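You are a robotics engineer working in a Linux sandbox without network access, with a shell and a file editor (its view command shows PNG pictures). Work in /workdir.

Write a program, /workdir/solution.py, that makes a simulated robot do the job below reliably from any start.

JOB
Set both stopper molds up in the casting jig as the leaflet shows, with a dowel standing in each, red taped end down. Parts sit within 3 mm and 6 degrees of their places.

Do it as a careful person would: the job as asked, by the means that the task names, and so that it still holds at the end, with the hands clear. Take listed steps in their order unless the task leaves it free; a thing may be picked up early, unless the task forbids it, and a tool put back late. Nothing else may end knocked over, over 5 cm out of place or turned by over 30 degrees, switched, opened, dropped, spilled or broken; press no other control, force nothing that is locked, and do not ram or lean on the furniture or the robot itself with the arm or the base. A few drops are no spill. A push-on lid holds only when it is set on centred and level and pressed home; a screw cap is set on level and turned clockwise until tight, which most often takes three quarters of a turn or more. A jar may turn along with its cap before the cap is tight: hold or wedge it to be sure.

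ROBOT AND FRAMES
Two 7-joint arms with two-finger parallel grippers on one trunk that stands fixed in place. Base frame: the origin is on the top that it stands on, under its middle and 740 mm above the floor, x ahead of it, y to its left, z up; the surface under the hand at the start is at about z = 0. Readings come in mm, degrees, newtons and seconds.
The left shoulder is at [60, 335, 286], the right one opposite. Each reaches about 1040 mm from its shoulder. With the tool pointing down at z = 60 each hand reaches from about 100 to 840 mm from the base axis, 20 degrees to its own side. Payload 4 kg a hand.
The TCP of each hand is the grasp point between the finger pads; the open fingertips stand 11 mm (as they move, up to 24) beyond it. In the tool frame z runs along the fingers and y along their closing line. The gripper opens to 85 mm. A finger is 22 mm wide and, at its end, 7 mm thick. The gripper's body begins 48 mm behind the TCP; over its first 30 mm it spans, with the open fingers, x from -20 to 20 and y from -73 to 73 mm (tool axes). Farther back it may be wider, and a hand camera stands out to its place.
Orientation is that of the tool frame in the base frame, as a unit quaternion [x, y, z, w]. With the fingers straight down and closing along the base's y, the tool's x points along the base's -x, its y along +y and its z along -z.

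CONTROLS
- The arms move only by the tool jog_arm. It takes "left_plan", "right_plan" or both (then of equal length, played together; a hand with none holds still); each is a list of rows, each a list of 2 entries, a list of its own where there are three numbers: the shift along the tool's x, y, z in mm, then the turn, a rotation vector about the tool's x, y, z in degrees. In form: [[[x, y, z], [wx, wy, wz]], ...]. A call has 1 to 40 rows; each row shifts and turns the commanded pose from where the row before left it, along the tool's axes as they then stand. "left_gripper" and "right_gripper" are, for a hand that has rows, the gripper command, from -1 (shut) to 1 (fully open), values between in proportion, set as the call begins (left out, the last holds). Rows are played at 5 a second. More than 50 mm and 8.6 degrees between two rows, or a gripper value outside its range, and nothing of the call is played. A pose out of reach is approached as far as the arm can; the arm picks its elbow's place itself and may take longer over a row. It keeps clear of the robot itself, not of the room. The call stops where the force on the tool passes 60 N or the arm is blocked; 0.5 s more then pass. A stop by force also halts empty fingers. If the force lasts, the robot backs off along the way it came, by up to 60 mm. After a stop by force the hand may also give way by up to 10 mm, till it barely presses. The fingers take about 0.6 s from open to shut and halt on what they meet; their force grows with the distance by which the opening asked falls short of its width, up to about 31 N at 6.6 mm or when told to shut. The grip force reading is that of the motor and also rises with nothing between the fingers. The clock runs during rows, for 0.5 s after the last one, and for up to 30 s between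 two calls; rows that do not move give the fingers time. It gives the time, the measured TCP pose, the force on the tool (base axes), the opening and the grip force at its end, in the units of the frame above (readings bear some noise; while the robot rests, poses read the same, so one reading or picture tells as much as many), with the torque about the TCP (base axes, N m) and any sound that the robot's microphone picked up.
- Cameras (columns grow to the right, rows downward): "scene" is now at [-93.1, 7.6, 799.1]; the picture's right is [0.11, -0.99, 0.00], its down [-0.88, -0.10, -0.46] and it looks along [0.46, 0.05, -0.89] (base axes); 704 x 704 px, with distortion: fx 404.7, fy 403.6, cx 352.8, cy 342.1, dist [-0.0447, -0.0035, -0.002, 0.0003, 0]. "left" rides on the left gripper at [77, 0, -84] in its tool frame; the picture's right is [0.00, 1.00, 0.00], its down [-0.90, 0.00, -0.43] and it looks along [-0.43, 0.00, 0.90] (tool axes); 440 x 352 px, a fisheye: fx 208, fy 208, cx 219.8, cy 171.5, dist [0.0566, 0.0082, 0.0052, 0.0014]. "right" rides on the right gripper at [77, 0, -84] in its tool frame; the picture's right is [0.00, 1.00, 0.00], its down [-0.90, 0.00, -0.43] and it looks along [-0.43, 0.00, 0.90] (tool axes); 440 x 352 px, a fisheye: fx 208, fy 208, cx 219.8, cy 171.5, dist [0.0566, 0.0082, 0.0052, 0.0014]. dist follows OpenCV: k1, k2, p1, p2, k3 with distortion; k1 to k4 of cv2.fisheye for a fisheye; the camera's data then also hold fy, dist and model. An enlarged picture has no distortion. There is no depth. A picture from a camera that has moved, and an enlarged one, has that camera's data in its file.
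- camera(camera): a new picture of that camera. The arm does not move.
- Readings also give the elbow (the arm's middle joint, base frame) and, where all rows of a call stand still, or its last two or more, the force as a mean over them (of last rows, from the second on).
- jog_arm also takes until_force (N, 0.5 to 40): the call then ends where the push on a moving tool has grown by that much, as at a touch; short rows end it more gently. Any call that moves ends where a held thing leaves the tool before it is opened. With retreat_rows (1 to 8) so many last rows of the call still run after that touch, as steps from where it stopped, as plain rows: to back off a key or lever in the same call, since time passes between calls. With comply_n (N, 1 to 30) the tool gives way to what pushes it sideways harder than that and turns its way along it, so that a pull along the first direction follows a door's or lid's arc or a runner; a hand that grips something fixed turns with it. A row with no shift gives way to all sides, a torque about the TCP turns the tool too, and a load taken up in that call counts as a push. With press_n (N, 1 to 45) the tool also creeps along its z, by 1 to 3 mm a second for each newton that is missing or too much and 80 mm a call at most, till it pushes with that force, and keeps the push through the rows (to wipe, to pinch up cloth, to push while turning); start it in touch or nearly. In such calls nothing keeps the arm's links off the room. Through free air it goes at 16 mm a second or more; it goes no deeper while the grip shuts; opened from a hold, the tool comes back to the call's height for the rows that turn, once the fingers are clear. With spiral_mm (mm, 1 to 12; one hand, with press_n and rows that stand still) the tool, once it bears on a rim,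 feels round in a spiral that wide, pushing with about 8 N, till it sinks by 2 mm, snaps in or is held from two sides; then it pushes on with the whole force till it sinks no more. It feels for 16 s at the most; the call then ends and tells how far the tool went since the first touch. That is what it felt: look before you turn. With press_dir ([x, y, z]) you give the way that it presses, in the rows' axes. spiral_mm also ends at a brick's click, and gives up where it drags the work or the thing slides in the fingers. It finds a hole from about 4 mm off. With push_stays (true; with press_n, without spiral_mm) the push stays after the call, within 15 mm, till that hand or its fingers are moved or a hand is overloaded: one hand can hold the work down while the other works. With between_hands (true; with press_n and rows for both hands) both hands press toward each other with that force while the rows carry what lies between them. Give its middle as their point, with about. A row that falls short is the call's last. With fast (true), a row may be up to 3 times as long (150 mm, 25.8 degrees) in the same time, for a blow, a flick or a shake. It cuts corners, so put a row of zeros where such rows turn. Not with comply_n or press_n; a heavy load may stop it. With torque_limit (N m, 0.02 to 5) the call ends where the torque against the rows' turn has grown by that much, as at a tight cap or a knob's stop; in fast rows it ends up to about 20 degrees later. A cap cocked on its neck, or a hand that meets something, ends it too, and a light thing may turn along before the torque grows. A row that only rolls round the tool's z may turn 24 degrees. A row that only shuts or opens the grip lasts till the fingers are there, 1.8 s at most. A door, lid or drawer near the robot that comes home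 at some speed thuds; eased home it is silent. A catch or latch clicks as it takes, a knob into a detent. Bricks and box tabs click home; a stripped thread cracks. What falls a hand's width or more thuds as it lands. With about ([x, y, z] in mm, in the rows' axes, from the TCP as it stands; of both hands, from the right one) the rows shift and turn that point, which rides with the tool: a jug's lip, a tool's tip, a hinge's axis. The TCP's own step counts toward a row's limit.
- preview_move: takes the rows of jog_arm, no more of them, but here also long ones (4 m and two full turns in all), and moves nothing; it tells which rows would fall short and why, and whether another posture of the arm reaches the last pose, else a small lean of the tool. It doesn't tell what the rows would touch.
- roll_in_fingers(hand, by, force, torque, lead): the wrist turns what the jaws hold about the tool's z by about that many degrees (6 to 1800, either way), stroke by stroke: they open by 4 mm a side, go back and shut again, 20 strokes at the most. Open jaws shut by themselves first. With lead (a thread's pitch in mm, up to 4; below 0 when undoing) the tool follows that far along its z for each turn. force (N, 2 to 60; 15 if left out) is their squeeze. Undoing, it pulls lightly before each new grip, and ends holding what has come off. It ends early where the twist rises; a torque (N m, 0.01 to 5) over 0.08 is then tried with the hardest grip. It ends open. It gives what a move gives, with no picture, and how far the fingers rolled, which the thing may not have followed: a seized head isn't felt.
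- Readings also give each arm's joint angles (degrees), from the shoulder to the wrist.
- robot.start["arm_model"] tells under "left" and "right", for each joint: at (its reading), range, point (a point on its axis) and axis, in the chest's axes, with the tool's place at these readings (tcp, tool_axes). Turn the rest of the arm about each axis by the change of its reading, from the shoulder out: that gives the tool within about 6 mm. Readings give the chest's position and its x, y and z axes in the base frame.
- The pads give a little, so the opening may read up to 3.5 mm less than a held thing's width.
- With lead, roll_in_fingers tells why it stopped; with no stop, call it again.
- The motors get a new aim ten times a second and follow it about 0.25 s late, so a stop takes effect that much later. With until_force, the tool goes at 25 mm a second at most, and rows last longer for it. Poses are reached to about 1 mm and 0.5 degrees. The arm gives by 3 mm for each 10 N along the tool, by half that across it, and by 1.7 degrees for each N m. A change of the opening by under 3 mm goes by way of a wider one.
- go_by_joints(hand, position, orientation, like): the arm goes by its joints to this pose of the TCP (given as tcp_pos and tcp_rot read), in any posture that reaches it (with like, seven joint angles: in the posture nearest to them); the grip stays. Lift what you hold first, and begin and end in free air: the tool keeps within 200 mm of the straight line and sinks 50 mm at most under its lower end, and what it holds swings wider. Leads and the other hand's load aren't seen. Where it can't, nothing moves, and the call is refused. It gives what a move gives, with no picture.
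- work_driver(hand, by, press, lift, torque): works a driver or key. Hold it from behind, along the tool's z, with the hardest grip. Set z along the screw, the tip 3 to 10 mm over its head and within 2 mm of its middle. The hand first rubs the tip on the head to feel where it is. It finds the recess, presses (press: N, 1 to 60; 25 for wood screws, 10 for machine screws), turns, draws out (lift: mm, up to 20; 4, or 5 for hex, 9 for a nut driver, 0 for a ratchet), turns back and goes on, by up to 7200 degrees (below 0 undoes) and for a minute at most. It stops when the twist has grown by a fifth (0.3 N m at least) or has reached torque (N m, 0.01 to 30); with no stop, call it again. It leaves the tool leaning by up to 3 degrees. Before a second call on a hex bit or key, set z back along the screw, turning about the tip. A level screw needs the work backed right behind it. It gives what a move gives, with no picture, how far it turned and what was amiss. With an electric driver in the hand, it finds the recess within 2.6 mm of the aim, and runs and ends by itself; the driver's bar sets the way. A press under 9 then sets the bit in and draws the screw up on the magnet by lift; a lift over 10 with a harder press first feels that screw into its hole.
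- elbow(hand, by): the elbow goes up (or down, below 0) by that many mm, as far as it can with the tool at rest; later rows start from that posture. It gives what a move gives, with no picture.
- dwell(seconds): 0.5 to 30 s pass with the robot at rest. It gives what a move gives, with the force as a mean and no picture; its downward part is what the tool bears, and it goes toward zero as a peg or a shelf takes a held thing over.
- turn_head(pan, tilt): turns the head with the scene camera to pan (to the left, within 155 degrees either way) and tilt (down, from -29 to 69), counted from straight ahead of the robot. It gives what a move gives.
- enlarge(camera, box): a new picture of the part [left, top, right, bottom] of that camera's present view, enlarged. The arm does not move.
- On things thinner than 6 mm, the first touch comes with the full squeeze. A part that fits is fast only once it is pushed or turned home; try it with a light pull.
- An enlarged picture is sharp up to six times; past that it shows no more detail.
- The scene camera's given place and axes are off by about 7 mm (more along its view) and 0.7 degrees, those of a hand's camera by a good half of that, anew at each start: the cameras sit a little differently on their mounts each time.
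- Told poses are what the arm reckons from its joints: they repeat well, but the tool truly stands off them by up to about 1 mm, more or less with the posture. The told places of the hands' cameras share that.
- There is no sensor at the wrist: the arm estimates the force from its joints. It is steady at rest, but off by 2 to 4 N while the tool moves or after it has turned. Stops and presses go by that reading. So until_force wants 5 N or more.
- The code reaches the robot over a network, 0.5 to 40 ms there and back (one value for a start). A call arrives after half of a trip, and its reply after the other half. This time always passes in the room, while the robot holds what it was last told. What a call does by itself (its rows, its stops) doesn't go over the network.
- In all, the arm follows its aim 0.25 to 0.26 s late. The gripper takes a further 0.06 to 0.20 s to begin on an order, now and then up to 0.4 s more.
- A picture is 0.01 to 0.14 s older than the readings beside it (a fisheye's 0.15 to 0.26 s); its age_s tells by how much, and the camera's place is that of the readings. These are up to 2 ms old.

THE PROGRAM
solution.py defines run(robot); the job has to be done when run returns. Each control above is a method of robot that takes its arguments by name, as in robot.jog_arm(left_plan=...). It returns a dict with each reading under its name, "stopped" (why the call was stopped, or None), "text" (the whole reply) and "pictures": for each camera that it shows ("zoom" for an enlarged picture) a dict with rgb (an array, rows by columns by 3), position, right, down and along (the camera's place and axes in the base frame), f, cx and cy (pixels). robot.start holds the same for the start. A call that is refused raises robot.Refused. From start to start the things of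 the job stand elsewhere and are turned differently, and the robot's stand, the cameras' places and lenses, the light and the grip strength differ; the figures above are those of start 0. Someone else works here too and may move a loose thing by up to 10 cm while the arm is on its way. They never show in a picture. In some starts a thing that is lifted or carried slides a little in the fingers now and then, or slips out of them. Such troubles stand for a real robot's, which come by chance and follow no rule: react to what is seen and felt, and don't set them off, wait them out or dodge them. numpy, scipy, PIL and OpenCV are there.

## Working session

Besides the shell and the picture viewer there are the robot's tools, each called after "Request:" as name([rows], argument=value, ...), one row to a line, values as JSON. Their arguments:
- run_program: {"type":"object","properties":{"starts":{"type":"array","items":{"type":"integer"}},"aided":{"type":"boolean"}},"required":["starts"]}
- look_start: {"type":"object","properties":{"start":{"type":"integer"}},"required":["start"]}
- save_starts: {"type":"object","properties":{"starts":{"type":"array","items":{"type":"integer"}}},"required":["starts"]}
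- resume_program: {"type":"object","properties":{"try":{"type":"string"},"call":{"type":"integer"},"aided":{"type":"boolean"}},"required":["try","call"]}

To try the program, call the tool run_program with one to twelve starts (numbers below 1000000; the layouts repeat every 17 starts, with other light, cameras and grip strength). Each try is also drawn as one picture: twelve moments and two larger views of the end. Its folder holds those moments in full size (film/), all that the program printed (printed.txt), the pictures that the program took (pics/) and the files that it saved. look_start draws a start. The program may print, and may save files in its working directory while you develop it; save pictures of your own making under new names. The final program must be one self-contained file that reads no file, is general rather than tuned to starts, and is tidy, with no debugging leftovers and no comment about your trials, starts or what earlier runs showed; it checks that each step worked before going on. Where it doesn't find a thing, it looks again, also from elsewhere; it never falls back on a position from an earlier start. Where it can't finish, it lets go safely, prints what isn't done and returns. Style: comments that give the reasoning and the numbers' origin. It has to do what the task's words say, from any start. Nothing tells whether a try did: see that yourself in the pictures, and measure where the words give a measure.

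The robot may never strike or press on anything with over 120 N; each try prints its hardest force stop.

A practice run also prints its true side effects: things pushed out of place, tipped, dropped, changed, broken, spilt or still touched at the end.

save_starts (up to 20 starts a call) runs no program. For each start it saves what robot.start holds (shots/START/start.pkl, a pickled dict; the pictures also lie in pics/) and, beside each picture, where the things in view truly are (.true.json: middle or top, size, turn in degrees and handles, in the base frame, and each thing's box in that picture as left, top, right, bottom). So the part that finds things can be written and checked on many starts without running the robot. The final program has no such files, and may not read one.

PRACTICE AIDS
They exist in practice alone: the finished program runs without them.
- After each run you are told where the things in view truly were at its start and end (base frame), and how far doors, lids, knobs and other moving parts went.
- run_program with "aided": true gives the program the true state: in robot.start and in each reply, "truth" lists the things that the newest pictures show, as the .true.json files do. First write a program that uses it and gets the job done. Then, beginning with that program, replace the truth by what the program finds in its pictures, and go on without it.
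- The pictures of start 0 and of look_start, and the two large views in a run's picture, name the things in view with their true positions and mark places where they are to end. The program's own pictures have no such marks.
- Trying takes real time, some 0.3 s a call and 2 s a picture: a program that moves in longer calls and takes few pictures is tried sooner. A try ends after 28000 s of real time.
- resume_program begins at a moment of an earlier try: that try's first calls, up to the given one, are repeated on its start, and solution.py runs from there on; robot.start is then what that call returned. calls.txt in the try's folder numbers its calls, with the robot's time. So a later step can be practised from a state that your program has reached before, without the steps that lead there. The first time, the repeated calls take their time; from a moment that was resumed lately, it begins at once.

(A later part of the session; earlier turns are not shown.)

```bash
cd /workdir; cat src/50_arm.py src/60_world.py src/65_plan.py
```

```text
# ---------------------------------------------------------------------------
# The robot: its cameras and arms.
# ---------------------------------------------------------------------------

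class Trouble(Exception):
    """A step did not work out; it may be tried again after a fresh look."""


class Dropped(Trouble):
    """The thing held has left the fingers."""


# The hand camera's place in the tool frame, from the robot's description.
HAND_CAMERA = pose((77, 0, -84), (turn(y=-25.5) @ turn(z=90))[:3, :3])
OPEN = 85.0


def pointing_down(x, y, z, yaw):
    """The tool straight down; at yaw 0 it closes along y with its camera on the robot's side."""
    return shift(x, y, z) @ turn(z=yaw) @ turn(y=180)


class Camera:
    def __init__(self, robot, name, arms):
        self.robot, self.name, self.arms = robot, name, arms
        self.lens = robot.start["pictures"][name]
        self.size = np.array(self.lens["rgb"].shape[1::-1])
        self.told = np.eye(4)           # its pose as the robot tells it
        self.correction = np.eye(4)     # from there to its true pose
        self.grey = np.ones(3)          # the colour in which it shows the table
        self.balance(self.lens["rgb"].reshape(-1, 3).astype(float))

    def balance(self, colours):
        pale = colours[np.ptp(colours, axis=1) < 0.25 * colours.max(1)]
        if len(pale) > 100:
            self.grey = np.median(pale / pale.mean(1, keepdims=True), axis=0) * np.median(pale)

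    def enlarge(self, box):
        picture = self.robot.enlarge(camera=self.name, box=[int(b) for b in box])["pictures"]["zoom"]
        if self.name == "scene":
            axes = np.c_[picture["right"], picture["down"], picture["along"]]
            self.told = pose(picture["position"], Rotation.from_matrix(axes).as_matrix())
        return View(picture, self)

    def wide(self, points=None):
        """All that it sees, or all round the points.  The bare table in it sets the white balance."""
        view = self.enlarge([0, 0, *self.size]) if points is None else self.frame(points)
        table = carry(inverse(view.pose), corners(range(100, 500, 8), range(-450, 450, 8), [0]))
        table = table[view.shows(table)]
        if len(table):
            self.balance(sample(view.rgb, view.pixels(table)[None])[0])
        return view

    def frame(self, points, margin=8.0):
        """An enlarged picture that holds these points (base frame) and `margin` mm round them."""
        lens = self.lens
        points = carry(inverse(self.told @ self.correction), points)
        points = (points[:, None] + corners(span(2 * margin), span(2 * margin), [0])).reshape(1, -1, 3)
        points[..., 2] = points[..., 2].clip(20)
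        matrix = np.array([[lens["f"], 0, lens["cx"]], [0, lens["fy"], lens["cy"]], [0, 0, 1]])
        project = cv2.fisheye.projectPoints if lens["model"] == "fisheye" else cv2.projectPoints
        uv = project(points, np.zeros(3), np.zeros(3), matrix, np.array(lens["dist"], float))[0]
        low, high = (np.clip(end(uv.reshape(-1, 2), axis=0), 0, self.size) for end in (np.min, np.max))
        # More than six times enlarged, a picture only grows blurred.
        extent = np.maximum(high - low, self.size[0] / 6)
        low = np.clip((low + high - extent) / 2, 0, self.size - extent)
        return self.enlarge(np.r_[low, low + extent])

    def calibrate(self, sightings, jig, doubt):
        """Sets the correction for which the jig's sightings (view, thing) agree.

        Gives the jig's pose, which may have been off by `doubt` mm, and the misfit left (mm).
        The cameras' spreads are those of the robot's description.
        """
        spread = np.array([7, 7, 10, 0.7, 0.7, 0.7]) * (1 if self.name == "scene" else 0.6)
        seen = [(view.told, carry(inverse(view.pose), thing.points)) for view, thing in sightings]

        def jig_at(u):
            return jig.moved(doubt * np.array([u[6], u[7], 0, 0, 0, u[8] / 15]))

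        def misfit(u):
            # The points of one sighting share an error of about 0.3 mm: together they count as one.
            return np.concatenate([u] + [
                (carry(told @ nudge(u[:6] * spread), points) - jig_at(u).points).ravel() / 0.3 / len(points) ** 0.5
                for told, points in seen])

        best = least_squares(misfit, np.zeros(9))
        self.correction = nudge(best.x[:6] * spread)
        return jig_at(best.x).pose, 0.3 * norm(best.fun[9:]) / max(len(seen), 1) ** 0.5


class Linkage:
    """An arm with its third joint at 0: the elbow then stands straight above the line from
    shoulder to wrist, well clear of the table, and the joint angles have a closed form."""

    def __init__(self, model, chest):
        axes, points, T = [], [], chest
        for axis, point, angle in zip(model["axis"], model["point"], model["at"]):
            axes.append(T[:3, :3] @ axis)
            points.append(carry(T, point))
            T = T @ shift(*point) @ turn(*-angle * unit(np.array(axis))) @ shift(*-np.array(point))
        # With all readings at 0 the arm points straight up, and each axis lies along y or z.
        self.signs = np.sign(np.sum(axes, axis=1))
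        self.shoulder = np.r_[points[0][:2], points[1][2]]
        self.upper, self.fore = points[3][2] - points[1][2], points[5][2] - points[3][2]
        self.aside = points[5][1] - points[0][1]
        tool = T @ pose(model["tcp"], np.transpose(model["tool_axes"]))
        self.tool = shift(z=tool[2, 3] - points[5][2]) @ turn(z=heading(tool[:3, 0]))
        self.limits = np.array(model["range"], float)

    def frames(self, q):
        """The poses of elbow, wrist and tool."""
        a = q * self.signs
        elbow = shift(*self.shoulder) @ turn(z=a[0]) @ turn(y=a[1]) @ shift(0, self.aside, self.upper)
        wrist = elbow @ turn(y=a[3]) @ shift(z=self.fore)
        return elbow, wrist, wrist @ turn(z=a[4]) @ turn(y=a[5]) @ turn(z=a[6]) @ self.tool

    def postures(self, T):
        """The two sets of joint angles (wrist bent either way) that come nearest to the tool pose."""
        goal = T @ inverse(self.tool)
        v = goal[:3, 3] - self.shoulder
        out = np.sqrt(max(v[0] ** 2 + v[1] ** 2 - self.aside ** 2, 1))
        cosine = (out ** 2 + v[2] ** 2 - self.upper ** 2 - self.fore ** 2) / (2 * self.upper * self.fore)
        bend = np.arccos(np.clip(cosine, -1, 1))
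        lean = heading([v[2], out]) - heading([self.upper + self.fore * np.cos(bend), self.fore * np.sin(bend)])
        a = np.array([heading(v) - heading([out, self.aside]), lean, 0, np.degrees(bend), 0, 0, 0])
        rest = inverse(self.frames(a * self.signs)[1]) @ goal
        found = []
        for way in (1, -1):
            a[4] = heading(way * rest[:2, 2])
            a[5] = way * heading([rest[2, 2], norm(rest[:2, 2])])
            a[6] = heading((turn(y=-a[5]) @ turn(z=-a[4]) @ rest)[:3, 0])
            found.append(a * self.signs)
        return found

    def allows(self, q):
        """Whether the joints keep some room; the elbow needs little, as the pose alone sets it."""
        room = np.array([40, 5, 0, 1, 10, 4, 10])
        return bool(np.all((q > self.limits[:, 0] + room) & (q < self.limits[:, 1] - room)) and q[3] > 20)

    def reaches(self, T):
        return self.allows(self.postures(T)[0])


class Arm:
    # A row may shift by 50 mm and turn by 8.6 degrees, or roll by 24 if it does nothing else.
    ROW_MM, ROW_DEGREES, ROWS = 48.0, 8.3, 40

    def __init__(self, robot, side, arms):
        self.robot, self.side = robot, side
        start = robot.start
        chest = pose(start["chest position"], np.transpose(start["chest axes"]))
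        self.linkage = Linkage(start["arm_model"][side], chest)
        self.camera = Camera(robot, side, arms)
        self.note(start)
        self.aim = self.tcp             # the commanded pose, as far as it is known
        self.opening = OPEN
        # Out to its own side and above all that stands about, the arm hides the least from the head.
        self.outward = np.sign(self.linkage.shoulder[1])
        self.rest = pointing_down(230, 640 * self.outward, 400, 150 * self.outward)

    def note(self, reply):
        self.reply = reply
        self.tcp = pose(self.read("tcp_pos"), Rotation.from_quat(self.read("tcp_rot")).as_matrix())
        self.gap = float(self.read("finger_gap"))
        self.camera.told = self.tcp @ HAND_CAMERA

    def read(self, name):
        return np.array(self.reply[f"{self.side}_{name}"], float)

    def body(self):
        """The hand and the links as they stand now."""
        ball = 56 * unit(corners(*[(-1, 0, 1)] * 3))
        joints = [self.linkage.shoulder * [1, 1, 0], self.linkage.shoulder, self.read("elbow"),
                  (self.tcp @ inverse(self.linkage.tool))[:3, 3]]
        links = Shape("arm", None, [Solid(np.r_[a + ball, b + ball]) for a, b in chain(joints)], [])
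        return [Thing(hand(round(self.gap)), self.tcp), Thing(links, np.eye(4))]

    def rows(self, poses, mm, degrees):
        """Rows of at most that size which lead from the present aim through the poses."""
        steps = [inverse(a) @ b for a, b in chain([self.aim] + between([self.aim] + poses, mm, degrees))]
        return [[step[:3, 3].tolist(), rotvec(step).tolist()] for step in steps]

    def jog(self, poses, speed=240.0, **options):
        """Goes through the poses at up to `speed` mm/s.  Gives why it was stopped, or None."""
        rows = self.rows(poses, min(speed / 5, self.ROW_MM), self.ROW_DEGREES)
        for first in range(0, len(rows), self.ROWS):
            self.note(self.robot.jog_arm(**{f"{self.side}_plan": rows[first:first + self.ROWS],
                                            f"{self.side}_gripper": 2 * self.opening / OPEN - 1}, **options))
            if self.reply["stopped"]:
                # After a stop the robot takes the place where it stands as its aim.
                self.aim = self.tcp
                return self.reply["stopped"]
        self.aim = poses[-1]
        if apart(self.aim, self.tcp)[0] > 20 or apart(self.aim, self.tcp)[1] > 8:
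            self.aim = self.tcp
            return "it fell short"
        return None

    def can_follow(self, poses):
        rows = self.rows(poses, 1000, 120)
        try:
            return "fall short" not in self.robot.preview_move(**{f"{self.side}_plan": rows})["text"]
        except self.robot.Refused:
            return False

    def swing(self, begin, goal):
        """Poses along an even turn of all joints, which keeps each of them within its range."""
        q0, q1 = self.linkage.postures(begin)[0], self.linkage.postures(goal)[0]
        # With its elbow elsewhere, the real arm may stand where the last joint here has wrapped.
        actual = self.read("joint angles")
        q0[6] = actual[6] + wrap(q0[6] - actual[6])
        count = int(np.abs(q1 - q0).max() / 20) + 1
        return [self.linkage.frames(q)[2] for q in np.linspace(q0, q1, count + 1)[1:-1]] + [goal]

    def grip(self, opening):
        """Sets the fingers; a single row that stands still lasts until they are there."""
        self.opening = min(opening, OPEN)
        self.jog([self.aim])

    def by_joints(self, goal):
        """Goes to the goal in the posture that the plans reckon with.  Gives whether it could."""
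        try:
            self.note(self.robot.go_by_joints(
                hand=self.side, position=goal[:3, 3].tolist(), like=self.linkage.postures(goal)[0].tolist(),
                orientation=Rotation.from_matrix(goal[:3, :3]).as_quat().tolist()))
        except self.robot.Refused:
            return False
        self.aim = self.tcp if self.reply["stopped"] else goal
        return not self.reply["stopped"]

    def settle(self):
        """A picture is up to 0.26 s older than its readings, so the arm has to stand that long."""
        self.note(self.robot.dwell(seconds=0.5))


# ---------------------------------------------------------------------------
# What is known of the table.
# ---------------------------------------------------------------------------

FAR = 25.0      # clearances beyond this are all alike


def clearance(points, things):
    """How near the points come to the things; below 0, how deep they reach into them."""
    nearest = FAR
    low, high = points.min(0) - FAR, points.max(0) + FAR
    for thing in things:
        shape, extent = thing.shape, np.abs(thing.pose[:3, :3]) @ thing.shape.size / 2
        if np.any(thing.middle - extent > high) or np.any(thing.middle + extent < low):
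            continue
        local = carry(inverse(thing.pose), points)
        local = local[(np.abs(local - shape.middle) < shape.size / 2 + max(nearest, 0)).all(1)]
        if len(local):
            nearest = min(nearest, *[solid.distance(local).min() for solid in shape.solids])
    return nearest


class Clutter:
    """Whatever else stands about: each coloured patch in the head's view that nothing known explains,
    taken for the tallest thing that it may show."""

    def __init__(self, view, known):
        self.view = view
        self.coloured = grown(view.likeness("not green") > 0.6, 1)
        self.strange = self.coloured.copy()
        self.explain(known + view.robot)

    def explain(self, things):
        view = self.view
        self.strange = ndimage.binary_opening(self.strange & ~grown(view.mask(things), 4), np.ones((4, 4)))
        # A column counts from the table up for as long as it appears within colour.
        columns = corners(range(0, 720, 5), range(-650, 650, 5), [0])[:, None] + corners([0], [0], range(0, 210, 7))
        uv = view.pixels(carry(inverse(view.pose), columns)).round().clip(0, view.size - 1)
        u, v = np.moveaxis(uv.astype(int), 2, 0)
        self.tree = cKDTree(columns[np.logical_and.accumulate(self.coloured[v, u], 1) & self.strange[v, u][:, :1]])

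    def clearance(self, points):
        # The columns' points lie 5 to 7 mm apart, so the thing itself may be 4 mm nearer.
        return self.tree.query(points, distance_upper_bound=FAR)[0].min() - 4


class Table:
    def __init__(self, arms):
        self.arms = arms
        self.fixed = [Thing(TRUNK, np.eye(4))]
        self.bases = [Thing(ARM_BASE, shift(*arm.linkage.shoulder[:2])) for arm in arms]
        self.jig = self.rack = self.clutter = None
        self.loose = []
        self.placed = {}        # for each step that is done, its part
        self.last_seen = {}     # for a shape of which one is lost, where that was

    def things(self, *without):
        return [t for t in self.fixed + self.loose + list(self.placed.values()) if t not in without]

    def missing(self, shape):
        return sum(step.shape is shape for step in STEPS) - sum(t.shape is shape for t in self.things())

    def add(self, part):
        self.loose.append(part)
        if self.clutter:
            self.clutter.explain([part])

    def lose(self, part):
        self.loose = [t for t in self.loose if t is not part]
        self.last_seen[part.shape] = part.middle

    def has_room_for(self, part):
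        """Whether it reaches into nothing, give or take the 4 mm by which places may be off."""
        return clearance(carry(part.pose, part.shape.cloud), self.things(part)) > -4

    def room(self, cloud, poses, *without):
        """How near the cloud comes, in these poses, to anything but the table's top."""
        things = self.things(*without) + self.bases
        clouds = [carry(T, cloud) for T in poses]
        return min([clearance(c, things) for c in clouds] + [self.clutter.clearance(c) for c in clouds if self.clutter])

    def place(self, step):
        """The part of that step as it is to end.  A dowel follows the bar, which has some play."""
        T = self.jig.pose @ step.place
        for bar in [t for t in self.placed.values() if t.shape is BAR and step.shape is DOWEL]:
            bores = carry(bar.pose, corners(span(2 * MOLD_X), [0], [BAR_HEIGHT / 2]))
            T[:2, 3] = min(bores[:, :2], key=lambda bore: norm(bore - T[:2, 3]))
        return Thing(step.shape, T)


# ---------------------------------------------------------------------------
# The leaflet's steps, and how to take hold of a part for one of them.
# ---------------------------------------------------------------------------

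@dataclass(eq=False)
class Step:
    name: str
    shape: Shape
    place: np.ndarray   # the part's pose in the jig's frame, whose y points away from the robot
    entry: float        # how far above its place it meets what it has to fit into
    clear: float        # and how far above it is clear of all its neighbours
    snug: float = 0.0   # how far it is then pushed back, to leave the next part all the play


def leaflet_steps():
    depth, mold_top = JIG_TOP - JIG_FLOOR, JIG_FLOOR + HALF_TOP
    bar, floor = JIG_FLOOR + SHOULDER, JIG_FLOOR + HALF_FLOOR

    def both(name, shape, x, place, entry, clear=0, snug=0):
        return [Step(f"{side} {name}", shape, shift(s * x) @ place, entry, max(entry, clear), snug)
                for s, side in zip(SIDES, ("left", "right"))]

    return [*both("rear mold half", HALF, MOLD_X, shift(0, 10.7, JIG_FLOOR) @ turn(z=180), depth, snug=1.8),
            *both("front mold half", HALF, MOLD_X, shift(0, -10.6, JIG_FLOOR), depth, HALF_TOP),
            Step("collar", COLLAR, shift(z=JIG_TOP), mold_top - JIG_TOP, mold_top - JIG_TOP),
            *both("upright", UPRIGHT, UPRIGHT_X, shift(z=JIG_FLOOR), depth),
            Step("bridge bar", BAR, shift(z=bar), TENON_TOP - SHOULDER, TENON_TOP - SHOULDER),
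            *both("dowel", DOWEL, MOLD_X, shift(z=floor), bar + BAR_HEIGHT - floor)]


STEPS = leaflet_steps()

# Where the pads may bear on each part: a point between them, the axis along which they close,
# and a cost.  The first is the natural one; the others serve for a part that has fallen over.
GRIPS = {
    HALF: [((0, -3, 34), 0, 0)] + [((s * 19, 0, 34), 1, 4) for s in SIDES],
    COLLAR: [((x, 0, 10), 1, abs(x) / 10) for x in (0, -25, 25)] + [((0, y, 10), 2, 4) for y in (-15, 15)],
    UPRIGHT: [((0, 0, z), axis, (78 - z) / 12 + (axis == 0) / 2) for axis in (1, 0) for z in (78, 50)],
    BAR: [((x, 0, 10), axis, abs(x) / 10) for axis in (1, 2) for x in (0, -25, 25)],
    DOWEL: [((0, 0, 140), 1, 0)],
}
RELEASE = 10.0      # by how much the fingers open to let a part go


@dataclass
class Grasp:
    tool: np.ndarray    # the tool's pose in the part's frame
    width: float
    cost: float


@functools.lru_cache(maxsize=None)
def grasps(shape):
    """All ways to hold the shape: round each grip in steps of 15 degrees, deeper or less, or aside."""
    found = []
    for point, axis, cost in GRIPS[shape]:
        width = shape.size[axis]
        closing = (turn(z=90), np.eye(4), turn(x=90))[axis]
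        # On a plate 20 mm thick the fingertips stay 3 mm short of its underside.
        deepest = 7 if shape in (COLLAR, BAR) else 13
        for angle, less, aside, flip in itertools.product(range(0, 360, 15), (0, 4, 9), (0, -4, 4), (0, 180)):
            tool = (shift(*point) @ closing @ turn(y=angle)
                    @ shift(aside, 0, deepest - less - fingertip(width)) @ turn(z=flip))
            found += [Grasp(roll @ tool, width, cost + less / 4 + abs(aside) / 6)
                      for roll in (shape.symmetries[:6] if shape is DOWEL else [np.eye(4)])]
    return found


@dataclass
class Plan:
    arm: Arm
    part: Thing
    grasp: Grasp
    opening: float
    lift: np.ndarray    # the shift that takes the part up
    goal: np.ndarray    # the part's pose in the end
    cost: float


def lean(T):
    """The tool's angle from straight down."""
    return np.degrees(np.arccos(np.clip(-T[2, 2], -1, 1)))


class Planner:
    """Chooses part, arm and grasp: as upright as can be, and with room round the hand at both ends."""

    LOOK, HIGH = 70.0, 140.0    # how far back from the grasp the hand takes its close and its wide look

    def __init__(self, table):
        self.table = table

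    def pick_up(self, arm, part, grasp):
        """(cost, opening, lift) of taking the part so, or None."""
        table, T, shut = self.table, part.pose @ grasp.tool, hand(round(grasp.width))
        way_in = [T @ shift(z=-back) for back in (0, 25, self.LOOK)]
        if carry(T, shut.points)[:, 2].min() < 2 or not all(map(arm.linkage.reaches, way_in)):
            return None
        choices = []
        for slack in (10, 5):
            opening = round(grasp.width + 2 * slack)
            cloud = hand(opening).cloud
            room = table.room(cloud, way_in, part)
            if room > 2.5 and min(clearance(carry(W, cloud), [part]) for W in way_in[:2]) > 3:
                choices.append((0.4 * max(0, 14 - room) + 0.2 * (10 - slack), opening))
            if room > 14:
                break
        if choices:
            held = np.r_[shut.cloud, carry(inverse(grasp.tool), part.shape.cloud)]
            # It may touch a neighbour where it stands, but has to come no nearer on the way up.
            least = min(3, table.room(held, [T], part)) - 1.5
            for way in (np.array([0, 0, 1.0]), -T[:3, 2]):
                way_up = [shift(*way * far) @ T for far in (12, 25, 40, 55)]
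                if way[2] > 0.3 and arm.linkage.reaches(way_up[-1]) and table.room(held, way_up, part) > least:
                    return (*min(choices), 40 * way)
        return None

    def put_down(self, arm, part, grasp, goal, clear):
        """The cost of bringing the part to its goal in that grasp, or None."""
        T, shut = goal @ grasp.tool, hand(round(grasp.width))
        way_in, way_out = [shift(z=clear + 25) @ T, shift(z=clear / 2) @ T, T], [T, T @ shift(z=-self.LOOK)]
        if carry(T, shut.points)[:, 2].min() < 2 or not all(map(arm.linkage.reaches, way_in + way_out)):
            return None
        room = self.table.room(shut.cloud, way_in, part)
        if room > 1.5:
            room = min(room, self.table.room(hand(round(grasp.width + RELEASE)).cloud, way_out, part))
        return 0.2 * max(0, 8 - room) if room > 1.5 else None

    def free_places(self, part, rests):
        """Poses on bare table near the part, away from the arms' bases, from which it is easy to take."""
        table, found = self.table, []
        handroom = np.vstack([arc(r, z) for r in (15, 35, 55) for z in (10, 40, 80, 130)] + [arc(90, 160)])
        for spot in sorted(corners(range(170, 540, 40), range(-380, 430, 40), [0]), key=lambda s: norm(s - part.middle)):
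            if (min(norm((spot - base.middle)[:2]) for base in table.bases) > 220
                    and all(norm(spot - other) > 90 for other, _ in found) and table.room(handroom, [shift(*spot)], part) > 10):
                poses = [shift(*spot) @ turn(z=yaw) @ rest for rest in rests for yaw in range(0, 360, 45)]
                found += [(spot, T) for T in poses if table.room(part.shape.cloud, [T], part) > 15]
                if len(found) >= 20 * len(rests):
                    break
        return [T for _, T in found]

    def plans(self, parts, goals, clear, favourite):
        """Plans to bring one of the parts to one of the goals, the cheapest first."""
        options = []
        for part, grasp in itertools.product(parts, grasps(parts[0].shape)):
            there = part.pose @ grasp.tool
            for goal in goals if lean(there) < 92 else ():
                ends = there, goal @ grasp.tool
                for arm in self.table.arms if lean(ends[1]) < 92 else ():
                    stretch = sum(abs(norm((T[:3, 3] - arm.linkage.shoulder)[:2]) - 420) for T in ends)
                    cost = grasp.cost + sum(map(lean, ends)) / 12 + stretch / 250 + 0.5 * (arm is not favourite)
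                    options.append((cost, arm, part, grasp, goal))
        # The costly checks only add to a cost, so a checked plan is due once no option is cheaper.
        checked, pick_ups = [], {}
        for cost, arm, part, grasp, goal in sorted(options, key=lambda option: option[0]):
            while checked and checked[0].cost <= cost + 1.5:
                yield checked.pop(0)
            if not arm.linkage.reaches(goal @ grasp.tool):
                continue
            key = id(arm), id(part), id(grasp)
            if key not in pick_ups:
                pick_ups[key] = self.pick_up(arm, part, grasp)
            if pick_ups[key]:
                more, opening, lift = pick_ups[key]
                last = self.put_down(arm, part, grasp, goal, clear)
                if last is not None:
                    checked.append(Plan(arm, part, grasp, opening, lift, goal, cost + more + last))
                    checked.sort(key=lambda plan: plan.cost)
        yield from checked

    def routes(self, arm, goal, load):
        """Ways up, across and down to the goal that keep clear of all things, the best first.

        load is what the hand holds, in the tool frame.
        """
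        cloud = hand(round(arm.gap if load else max(arm.gap, arm.opening))).cloud
        if load:
            cloud = np.r_[cloud, carry(load.pose, load.shape.cloud)]
        ends = arm.aim, goal

        def clear(poses, room, margin):
            # Where the way begins or ends in a narrow place, the margin builds up from there.
            limits = [(end[:3, 3], room(end) - 1.5) for end in ends]
            return all(room(T) >= min(margin, *[r + 0.1 * norm((T[:3, 3] - p)[:2]) for p, r in limits])
                       for T in between([arm.aim] + poses))

        def from_things(T):
            return min(self.table.room(cloud, [T]), carry(T, cloud)[:, 2].min())

        def from_strays(T):
            return clearance(carry(T, cloud), strays)

        # Someone may have moved a loose part by 10 cm since it was seen.
        strays = [Thing(Shape("", None, [post(100 + norm(t.shape.size[:2]) / 2, (0, t.points[:, 2].max()))], []),
                        shift(*t.middle[:2])) for t in self.table.loose if t.shape is not DOWEL]
        for margin, wary in ((22, True), (22, False), (8, False)):
            for rise, raised in itertools.product((0, 15, 30, 50, 75, 110, 150, 200, 260), ((1, 1), (0, 1), (1, 0))):
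                height = max(T[2, 3] for T in ends) + rise
                begin, end = (shift(z=up * (height - T[2, 3])) @ T for T, up in zip(ends, raised))
                route = [begin] + arm.swing(begin, end) + [goal]
                if (arm.linkage.reaches(end) and (arm.linkage.reaches(begin) or not raised[0])
                        and (not wary or clear(route, from_strays, 8)) and clear(route, from_things, margin)):
                    yield route
```

```bash
cd /workdir; cat src/70_eyes.py
```

```text
# ---------------------------------------------------------------------------
# Looking: what the cameras add to what is known.
# ---------------------------------------------------------------------------

def freedom(thing):
    heights = thing.points[:, 2]
    flat = abs(heights.min()) < 3 and np.abs(np.ptp(heights) - thing.shape.size).min() < 1.5
    return LYING_FLAT if flat else ANYHOW


def right_way_round(views, sighting, others):
    """Tries the turns of a part that are easily mistaken for each other."""
    thing = sighting.thing
    if thing.shape is DOWEL:
        def redness(dowel, view):
            tape = carry(inverse(view.pose) @ dowel.pose, corners([0], [0], np.arange(5, TAPE_LENGTH - 5)))
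            return ((sample(view.likeness("red"), view.pixels(tape)[None]) > 0.6) & view.shows(tape)).mean()

        other, = look_alikes(thing)
        if sum(redness(other, view) - redness(thing, view) for view in views) > 0.2:
            sighting.thing = other
    elif thing.shape in GRIPS:
        rival = best_of(refine(views, t, others, freedom(t), 6) for t in look_alikes(thing))
        if rival.evidence > 1.1 * sighting.evidence and rival.thing.points[:, 2].min() > -3:
            return rival
    return sighting


class Eyes:
    def __init__(self, robot, table):
        self.table = table
        self.head = Camera(robot, "scene", table.arms)

    def overview(self):
        return self.head.frame(corners((50, 620), span(1080), [0]))

    # ----- Things that rest on the table -----

    def find(self, view, shape, wanted):
        """Up to so many things of that shape that are not yet known, each borne out by a closer picture."""
        found = []
        rests = shape.rests if shape in GRIPS else shape.rests[:1]
        doubt = 4 if shape is LEAFLET else 1
        for poses in guess(view, shape, rests, self.table.things())[:wanted + 2] if wanted > 0 else ():
            if norm(poses[0].middle[:2]) > 1050:
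                continue
            others = self.table.things() + found
            close = [view.camera.frame(poses[0].points, margin=20)]
            best = best_of(refine(close, t, others, np.multiply(LYING_FLAT, doubt), 10 * doubt) for t in poses)
            if best.likely and best.evidence > 30:
                best = right_way_round(close, best, others)
                # Parts that are not yet known may hide some of a fixture's outline.
                if (best.sure or shape not in GRIPS and best.quality > 0.7) and self.table.has_room_for(best.thing):
                    found.append(best.thing)
            if len(found) == wanted:
                break
        return found

    def see_jig(self, camera):
        """The jig as a camera that is not yet calibrated shows it: (view, thing), or None."""
        jig = self.table.jig
        view, others = camera.frame(jig.points, margin=45), [t for t in self.table.fixed if t.shape is TRUNK]
        for poses in guess(view, JIG, JIG.rests[:1], others)[:1]:
            seen = refine([view], poses[0], others, (5, 5, 6, 0.4, 0.4, 3), 14)
            seen = refine([view], seen.thing, others, (2, 2, 4, 0.3, 0.3, 1), 5)
            if seen.likely and seen.evidence > 100:
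                seen.thing.pose = min((seen.thing.pose @ s for s in JIG.symmetries), key=lambda T: apart(T, jig.pose)[1])
                return view, seen.thing
        return None

    def find_parts(self, view, wanted):
        """Looks for so many parts of each shape."""
        table = self.table
        for shape, count in wanted.items():
            for hole in RACK_HOLES if shape is DOWEL and table.rack else ():
                dowel = Thing(DOWEL, table.rack.pose @ hole)
                if count and not any(near(dowel, t, 10, 180) for t in table.loose):
                    close = [view.camera.frame(dowel.points, margin=15)]
                    seen = refine(close, dowel, table.things(), (2, 2, 1, 1.5, 1.5, 0.1), 8)
                    if seen.likely and seen.quality > 0.7:
                        table.add(right_way_round(close, seen, table.things()).thing)
                        count -= 1
            for part in self.find(view, shape, count):
                table.add(part)

    def review(self, view, parts):
        """Checks on those of the parts that the picture should show.  Gives whether all are as known."""
        table, doubtful = self.table, []
        for part in parts:
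            others = table.things(part)
            if len(points_in_view(view, part, others)) < 0.6 * len(part.shape.cloud):
                continue
            seen = refine([view], part, others, freedom(part), 10)
            if not seen.sure:
                seen = refine([view.camera.frame(part.points, margin=15)], part, others, freedom(part), 10)
            # Shifted along its length, a long part keeps most of its outline, but not its filling.
            if not (seen.likely and seen.filled > 0.88 and near(seen.thing, part, 8, 8)):
                doubtful.append(part)
        for part in doubtful:
            table.lose(part)
        self.find_parts(view, collections.Counter(part.shape for part in doubtful))
        return not doubtful

    def look_at(self, arm, part):
        """A close look from the hand at a part that lies about."""
        arm.settle()
        views, others = [arm.camera.frame(part.points, margin=12)], self.table.things(part)
        return right_way_round(views, refine(views, part, others, freedom(part), 10), others)

    def find_anyhow(self, views, shape, spot):
        """A part that may lie or lean any way, from views from several sides; or None."""
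        others = self.table.things()
        sightings = [refine(views, t, others, ANYHOW, 8) for t in guess_anyhow(views, shape, spot, others)]
        if sightings:
            best = right_way_round(views, best_of(sightings), others)
            best = refine(views, best.thing, others, ANYHOW, 4)
            if best.likely and best.quality > 0.65 and self.table.has_room_for(best.thing):
                return best.thing
        return None

    # ----- Parts at the jig -----

    def jig_views(self, cameras, part, place):
        """Pictures of a part and its place, the anchors in them and what else they show."""
        table = self.table
        anchors = [table.jig] + [t for t in table.placed.values() if t.shape is BAR and part.shape is DOWEL]
        views = [camera.frame(np.r_[part.points, place.points], margin=16) for camera in cameras]
        return views, anchors, table.things(part, *anchors)

    def in_hand(self, arm, part, place):
        """Where a held part is.  It may have slid or tipped between the pads, so the fit sets out
        from poses all over that range, which lie closer together than it reaches."""
        views, anchors, others = self.jig_views([arm.camera, self.head], part, place)
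        pads = arm.tcp @ shift(z=10)
        slides = [shift(z=-down) @ pads @ shift(x) @ turn(y=tip) @ inverse(pads)
                  for down in (0, -8, 8, 16) for x in (0, -8, 8) for tip in (0, -7, 7)]
        rough = sorted((refine(views[:1], Thing(part.shape, S @ part.pose), others + anchors, (3, 3, 3, 2, 2, 2), 7)
                        for S in slides), key=lambda s: -s.evidence)
        return best_of(refine(views, s.thing, others, (2, 2, 2, 1.5, 1.5, 1.5), 4, anchors) for s in rough[:3])

    def in_place(self, cameras, place):
        """The part, if it sits at its place: within 2.2 mm and 4 degrees, of the 3 and 6 allowed."""
        views, anchors, others = self.jig_views(cameras, place, place)
        others = [t for t in others if not near(t, place, 5, 10)]
        # Standing on the rim instead, it would show many of the same edges.
        seen = best_of(refine(views, place.moved([0, 0, z, 0, 0, 0]), others, (2, 2, 2, 2, 2, 2), 5, anchors)
                       for z in (0, 7, 14))
        log('in place?', seen, mismatch(seen.thing, place))
        return seen.thing if seen.likely and near(seen.thing, place, 2.2, 4) else None
```

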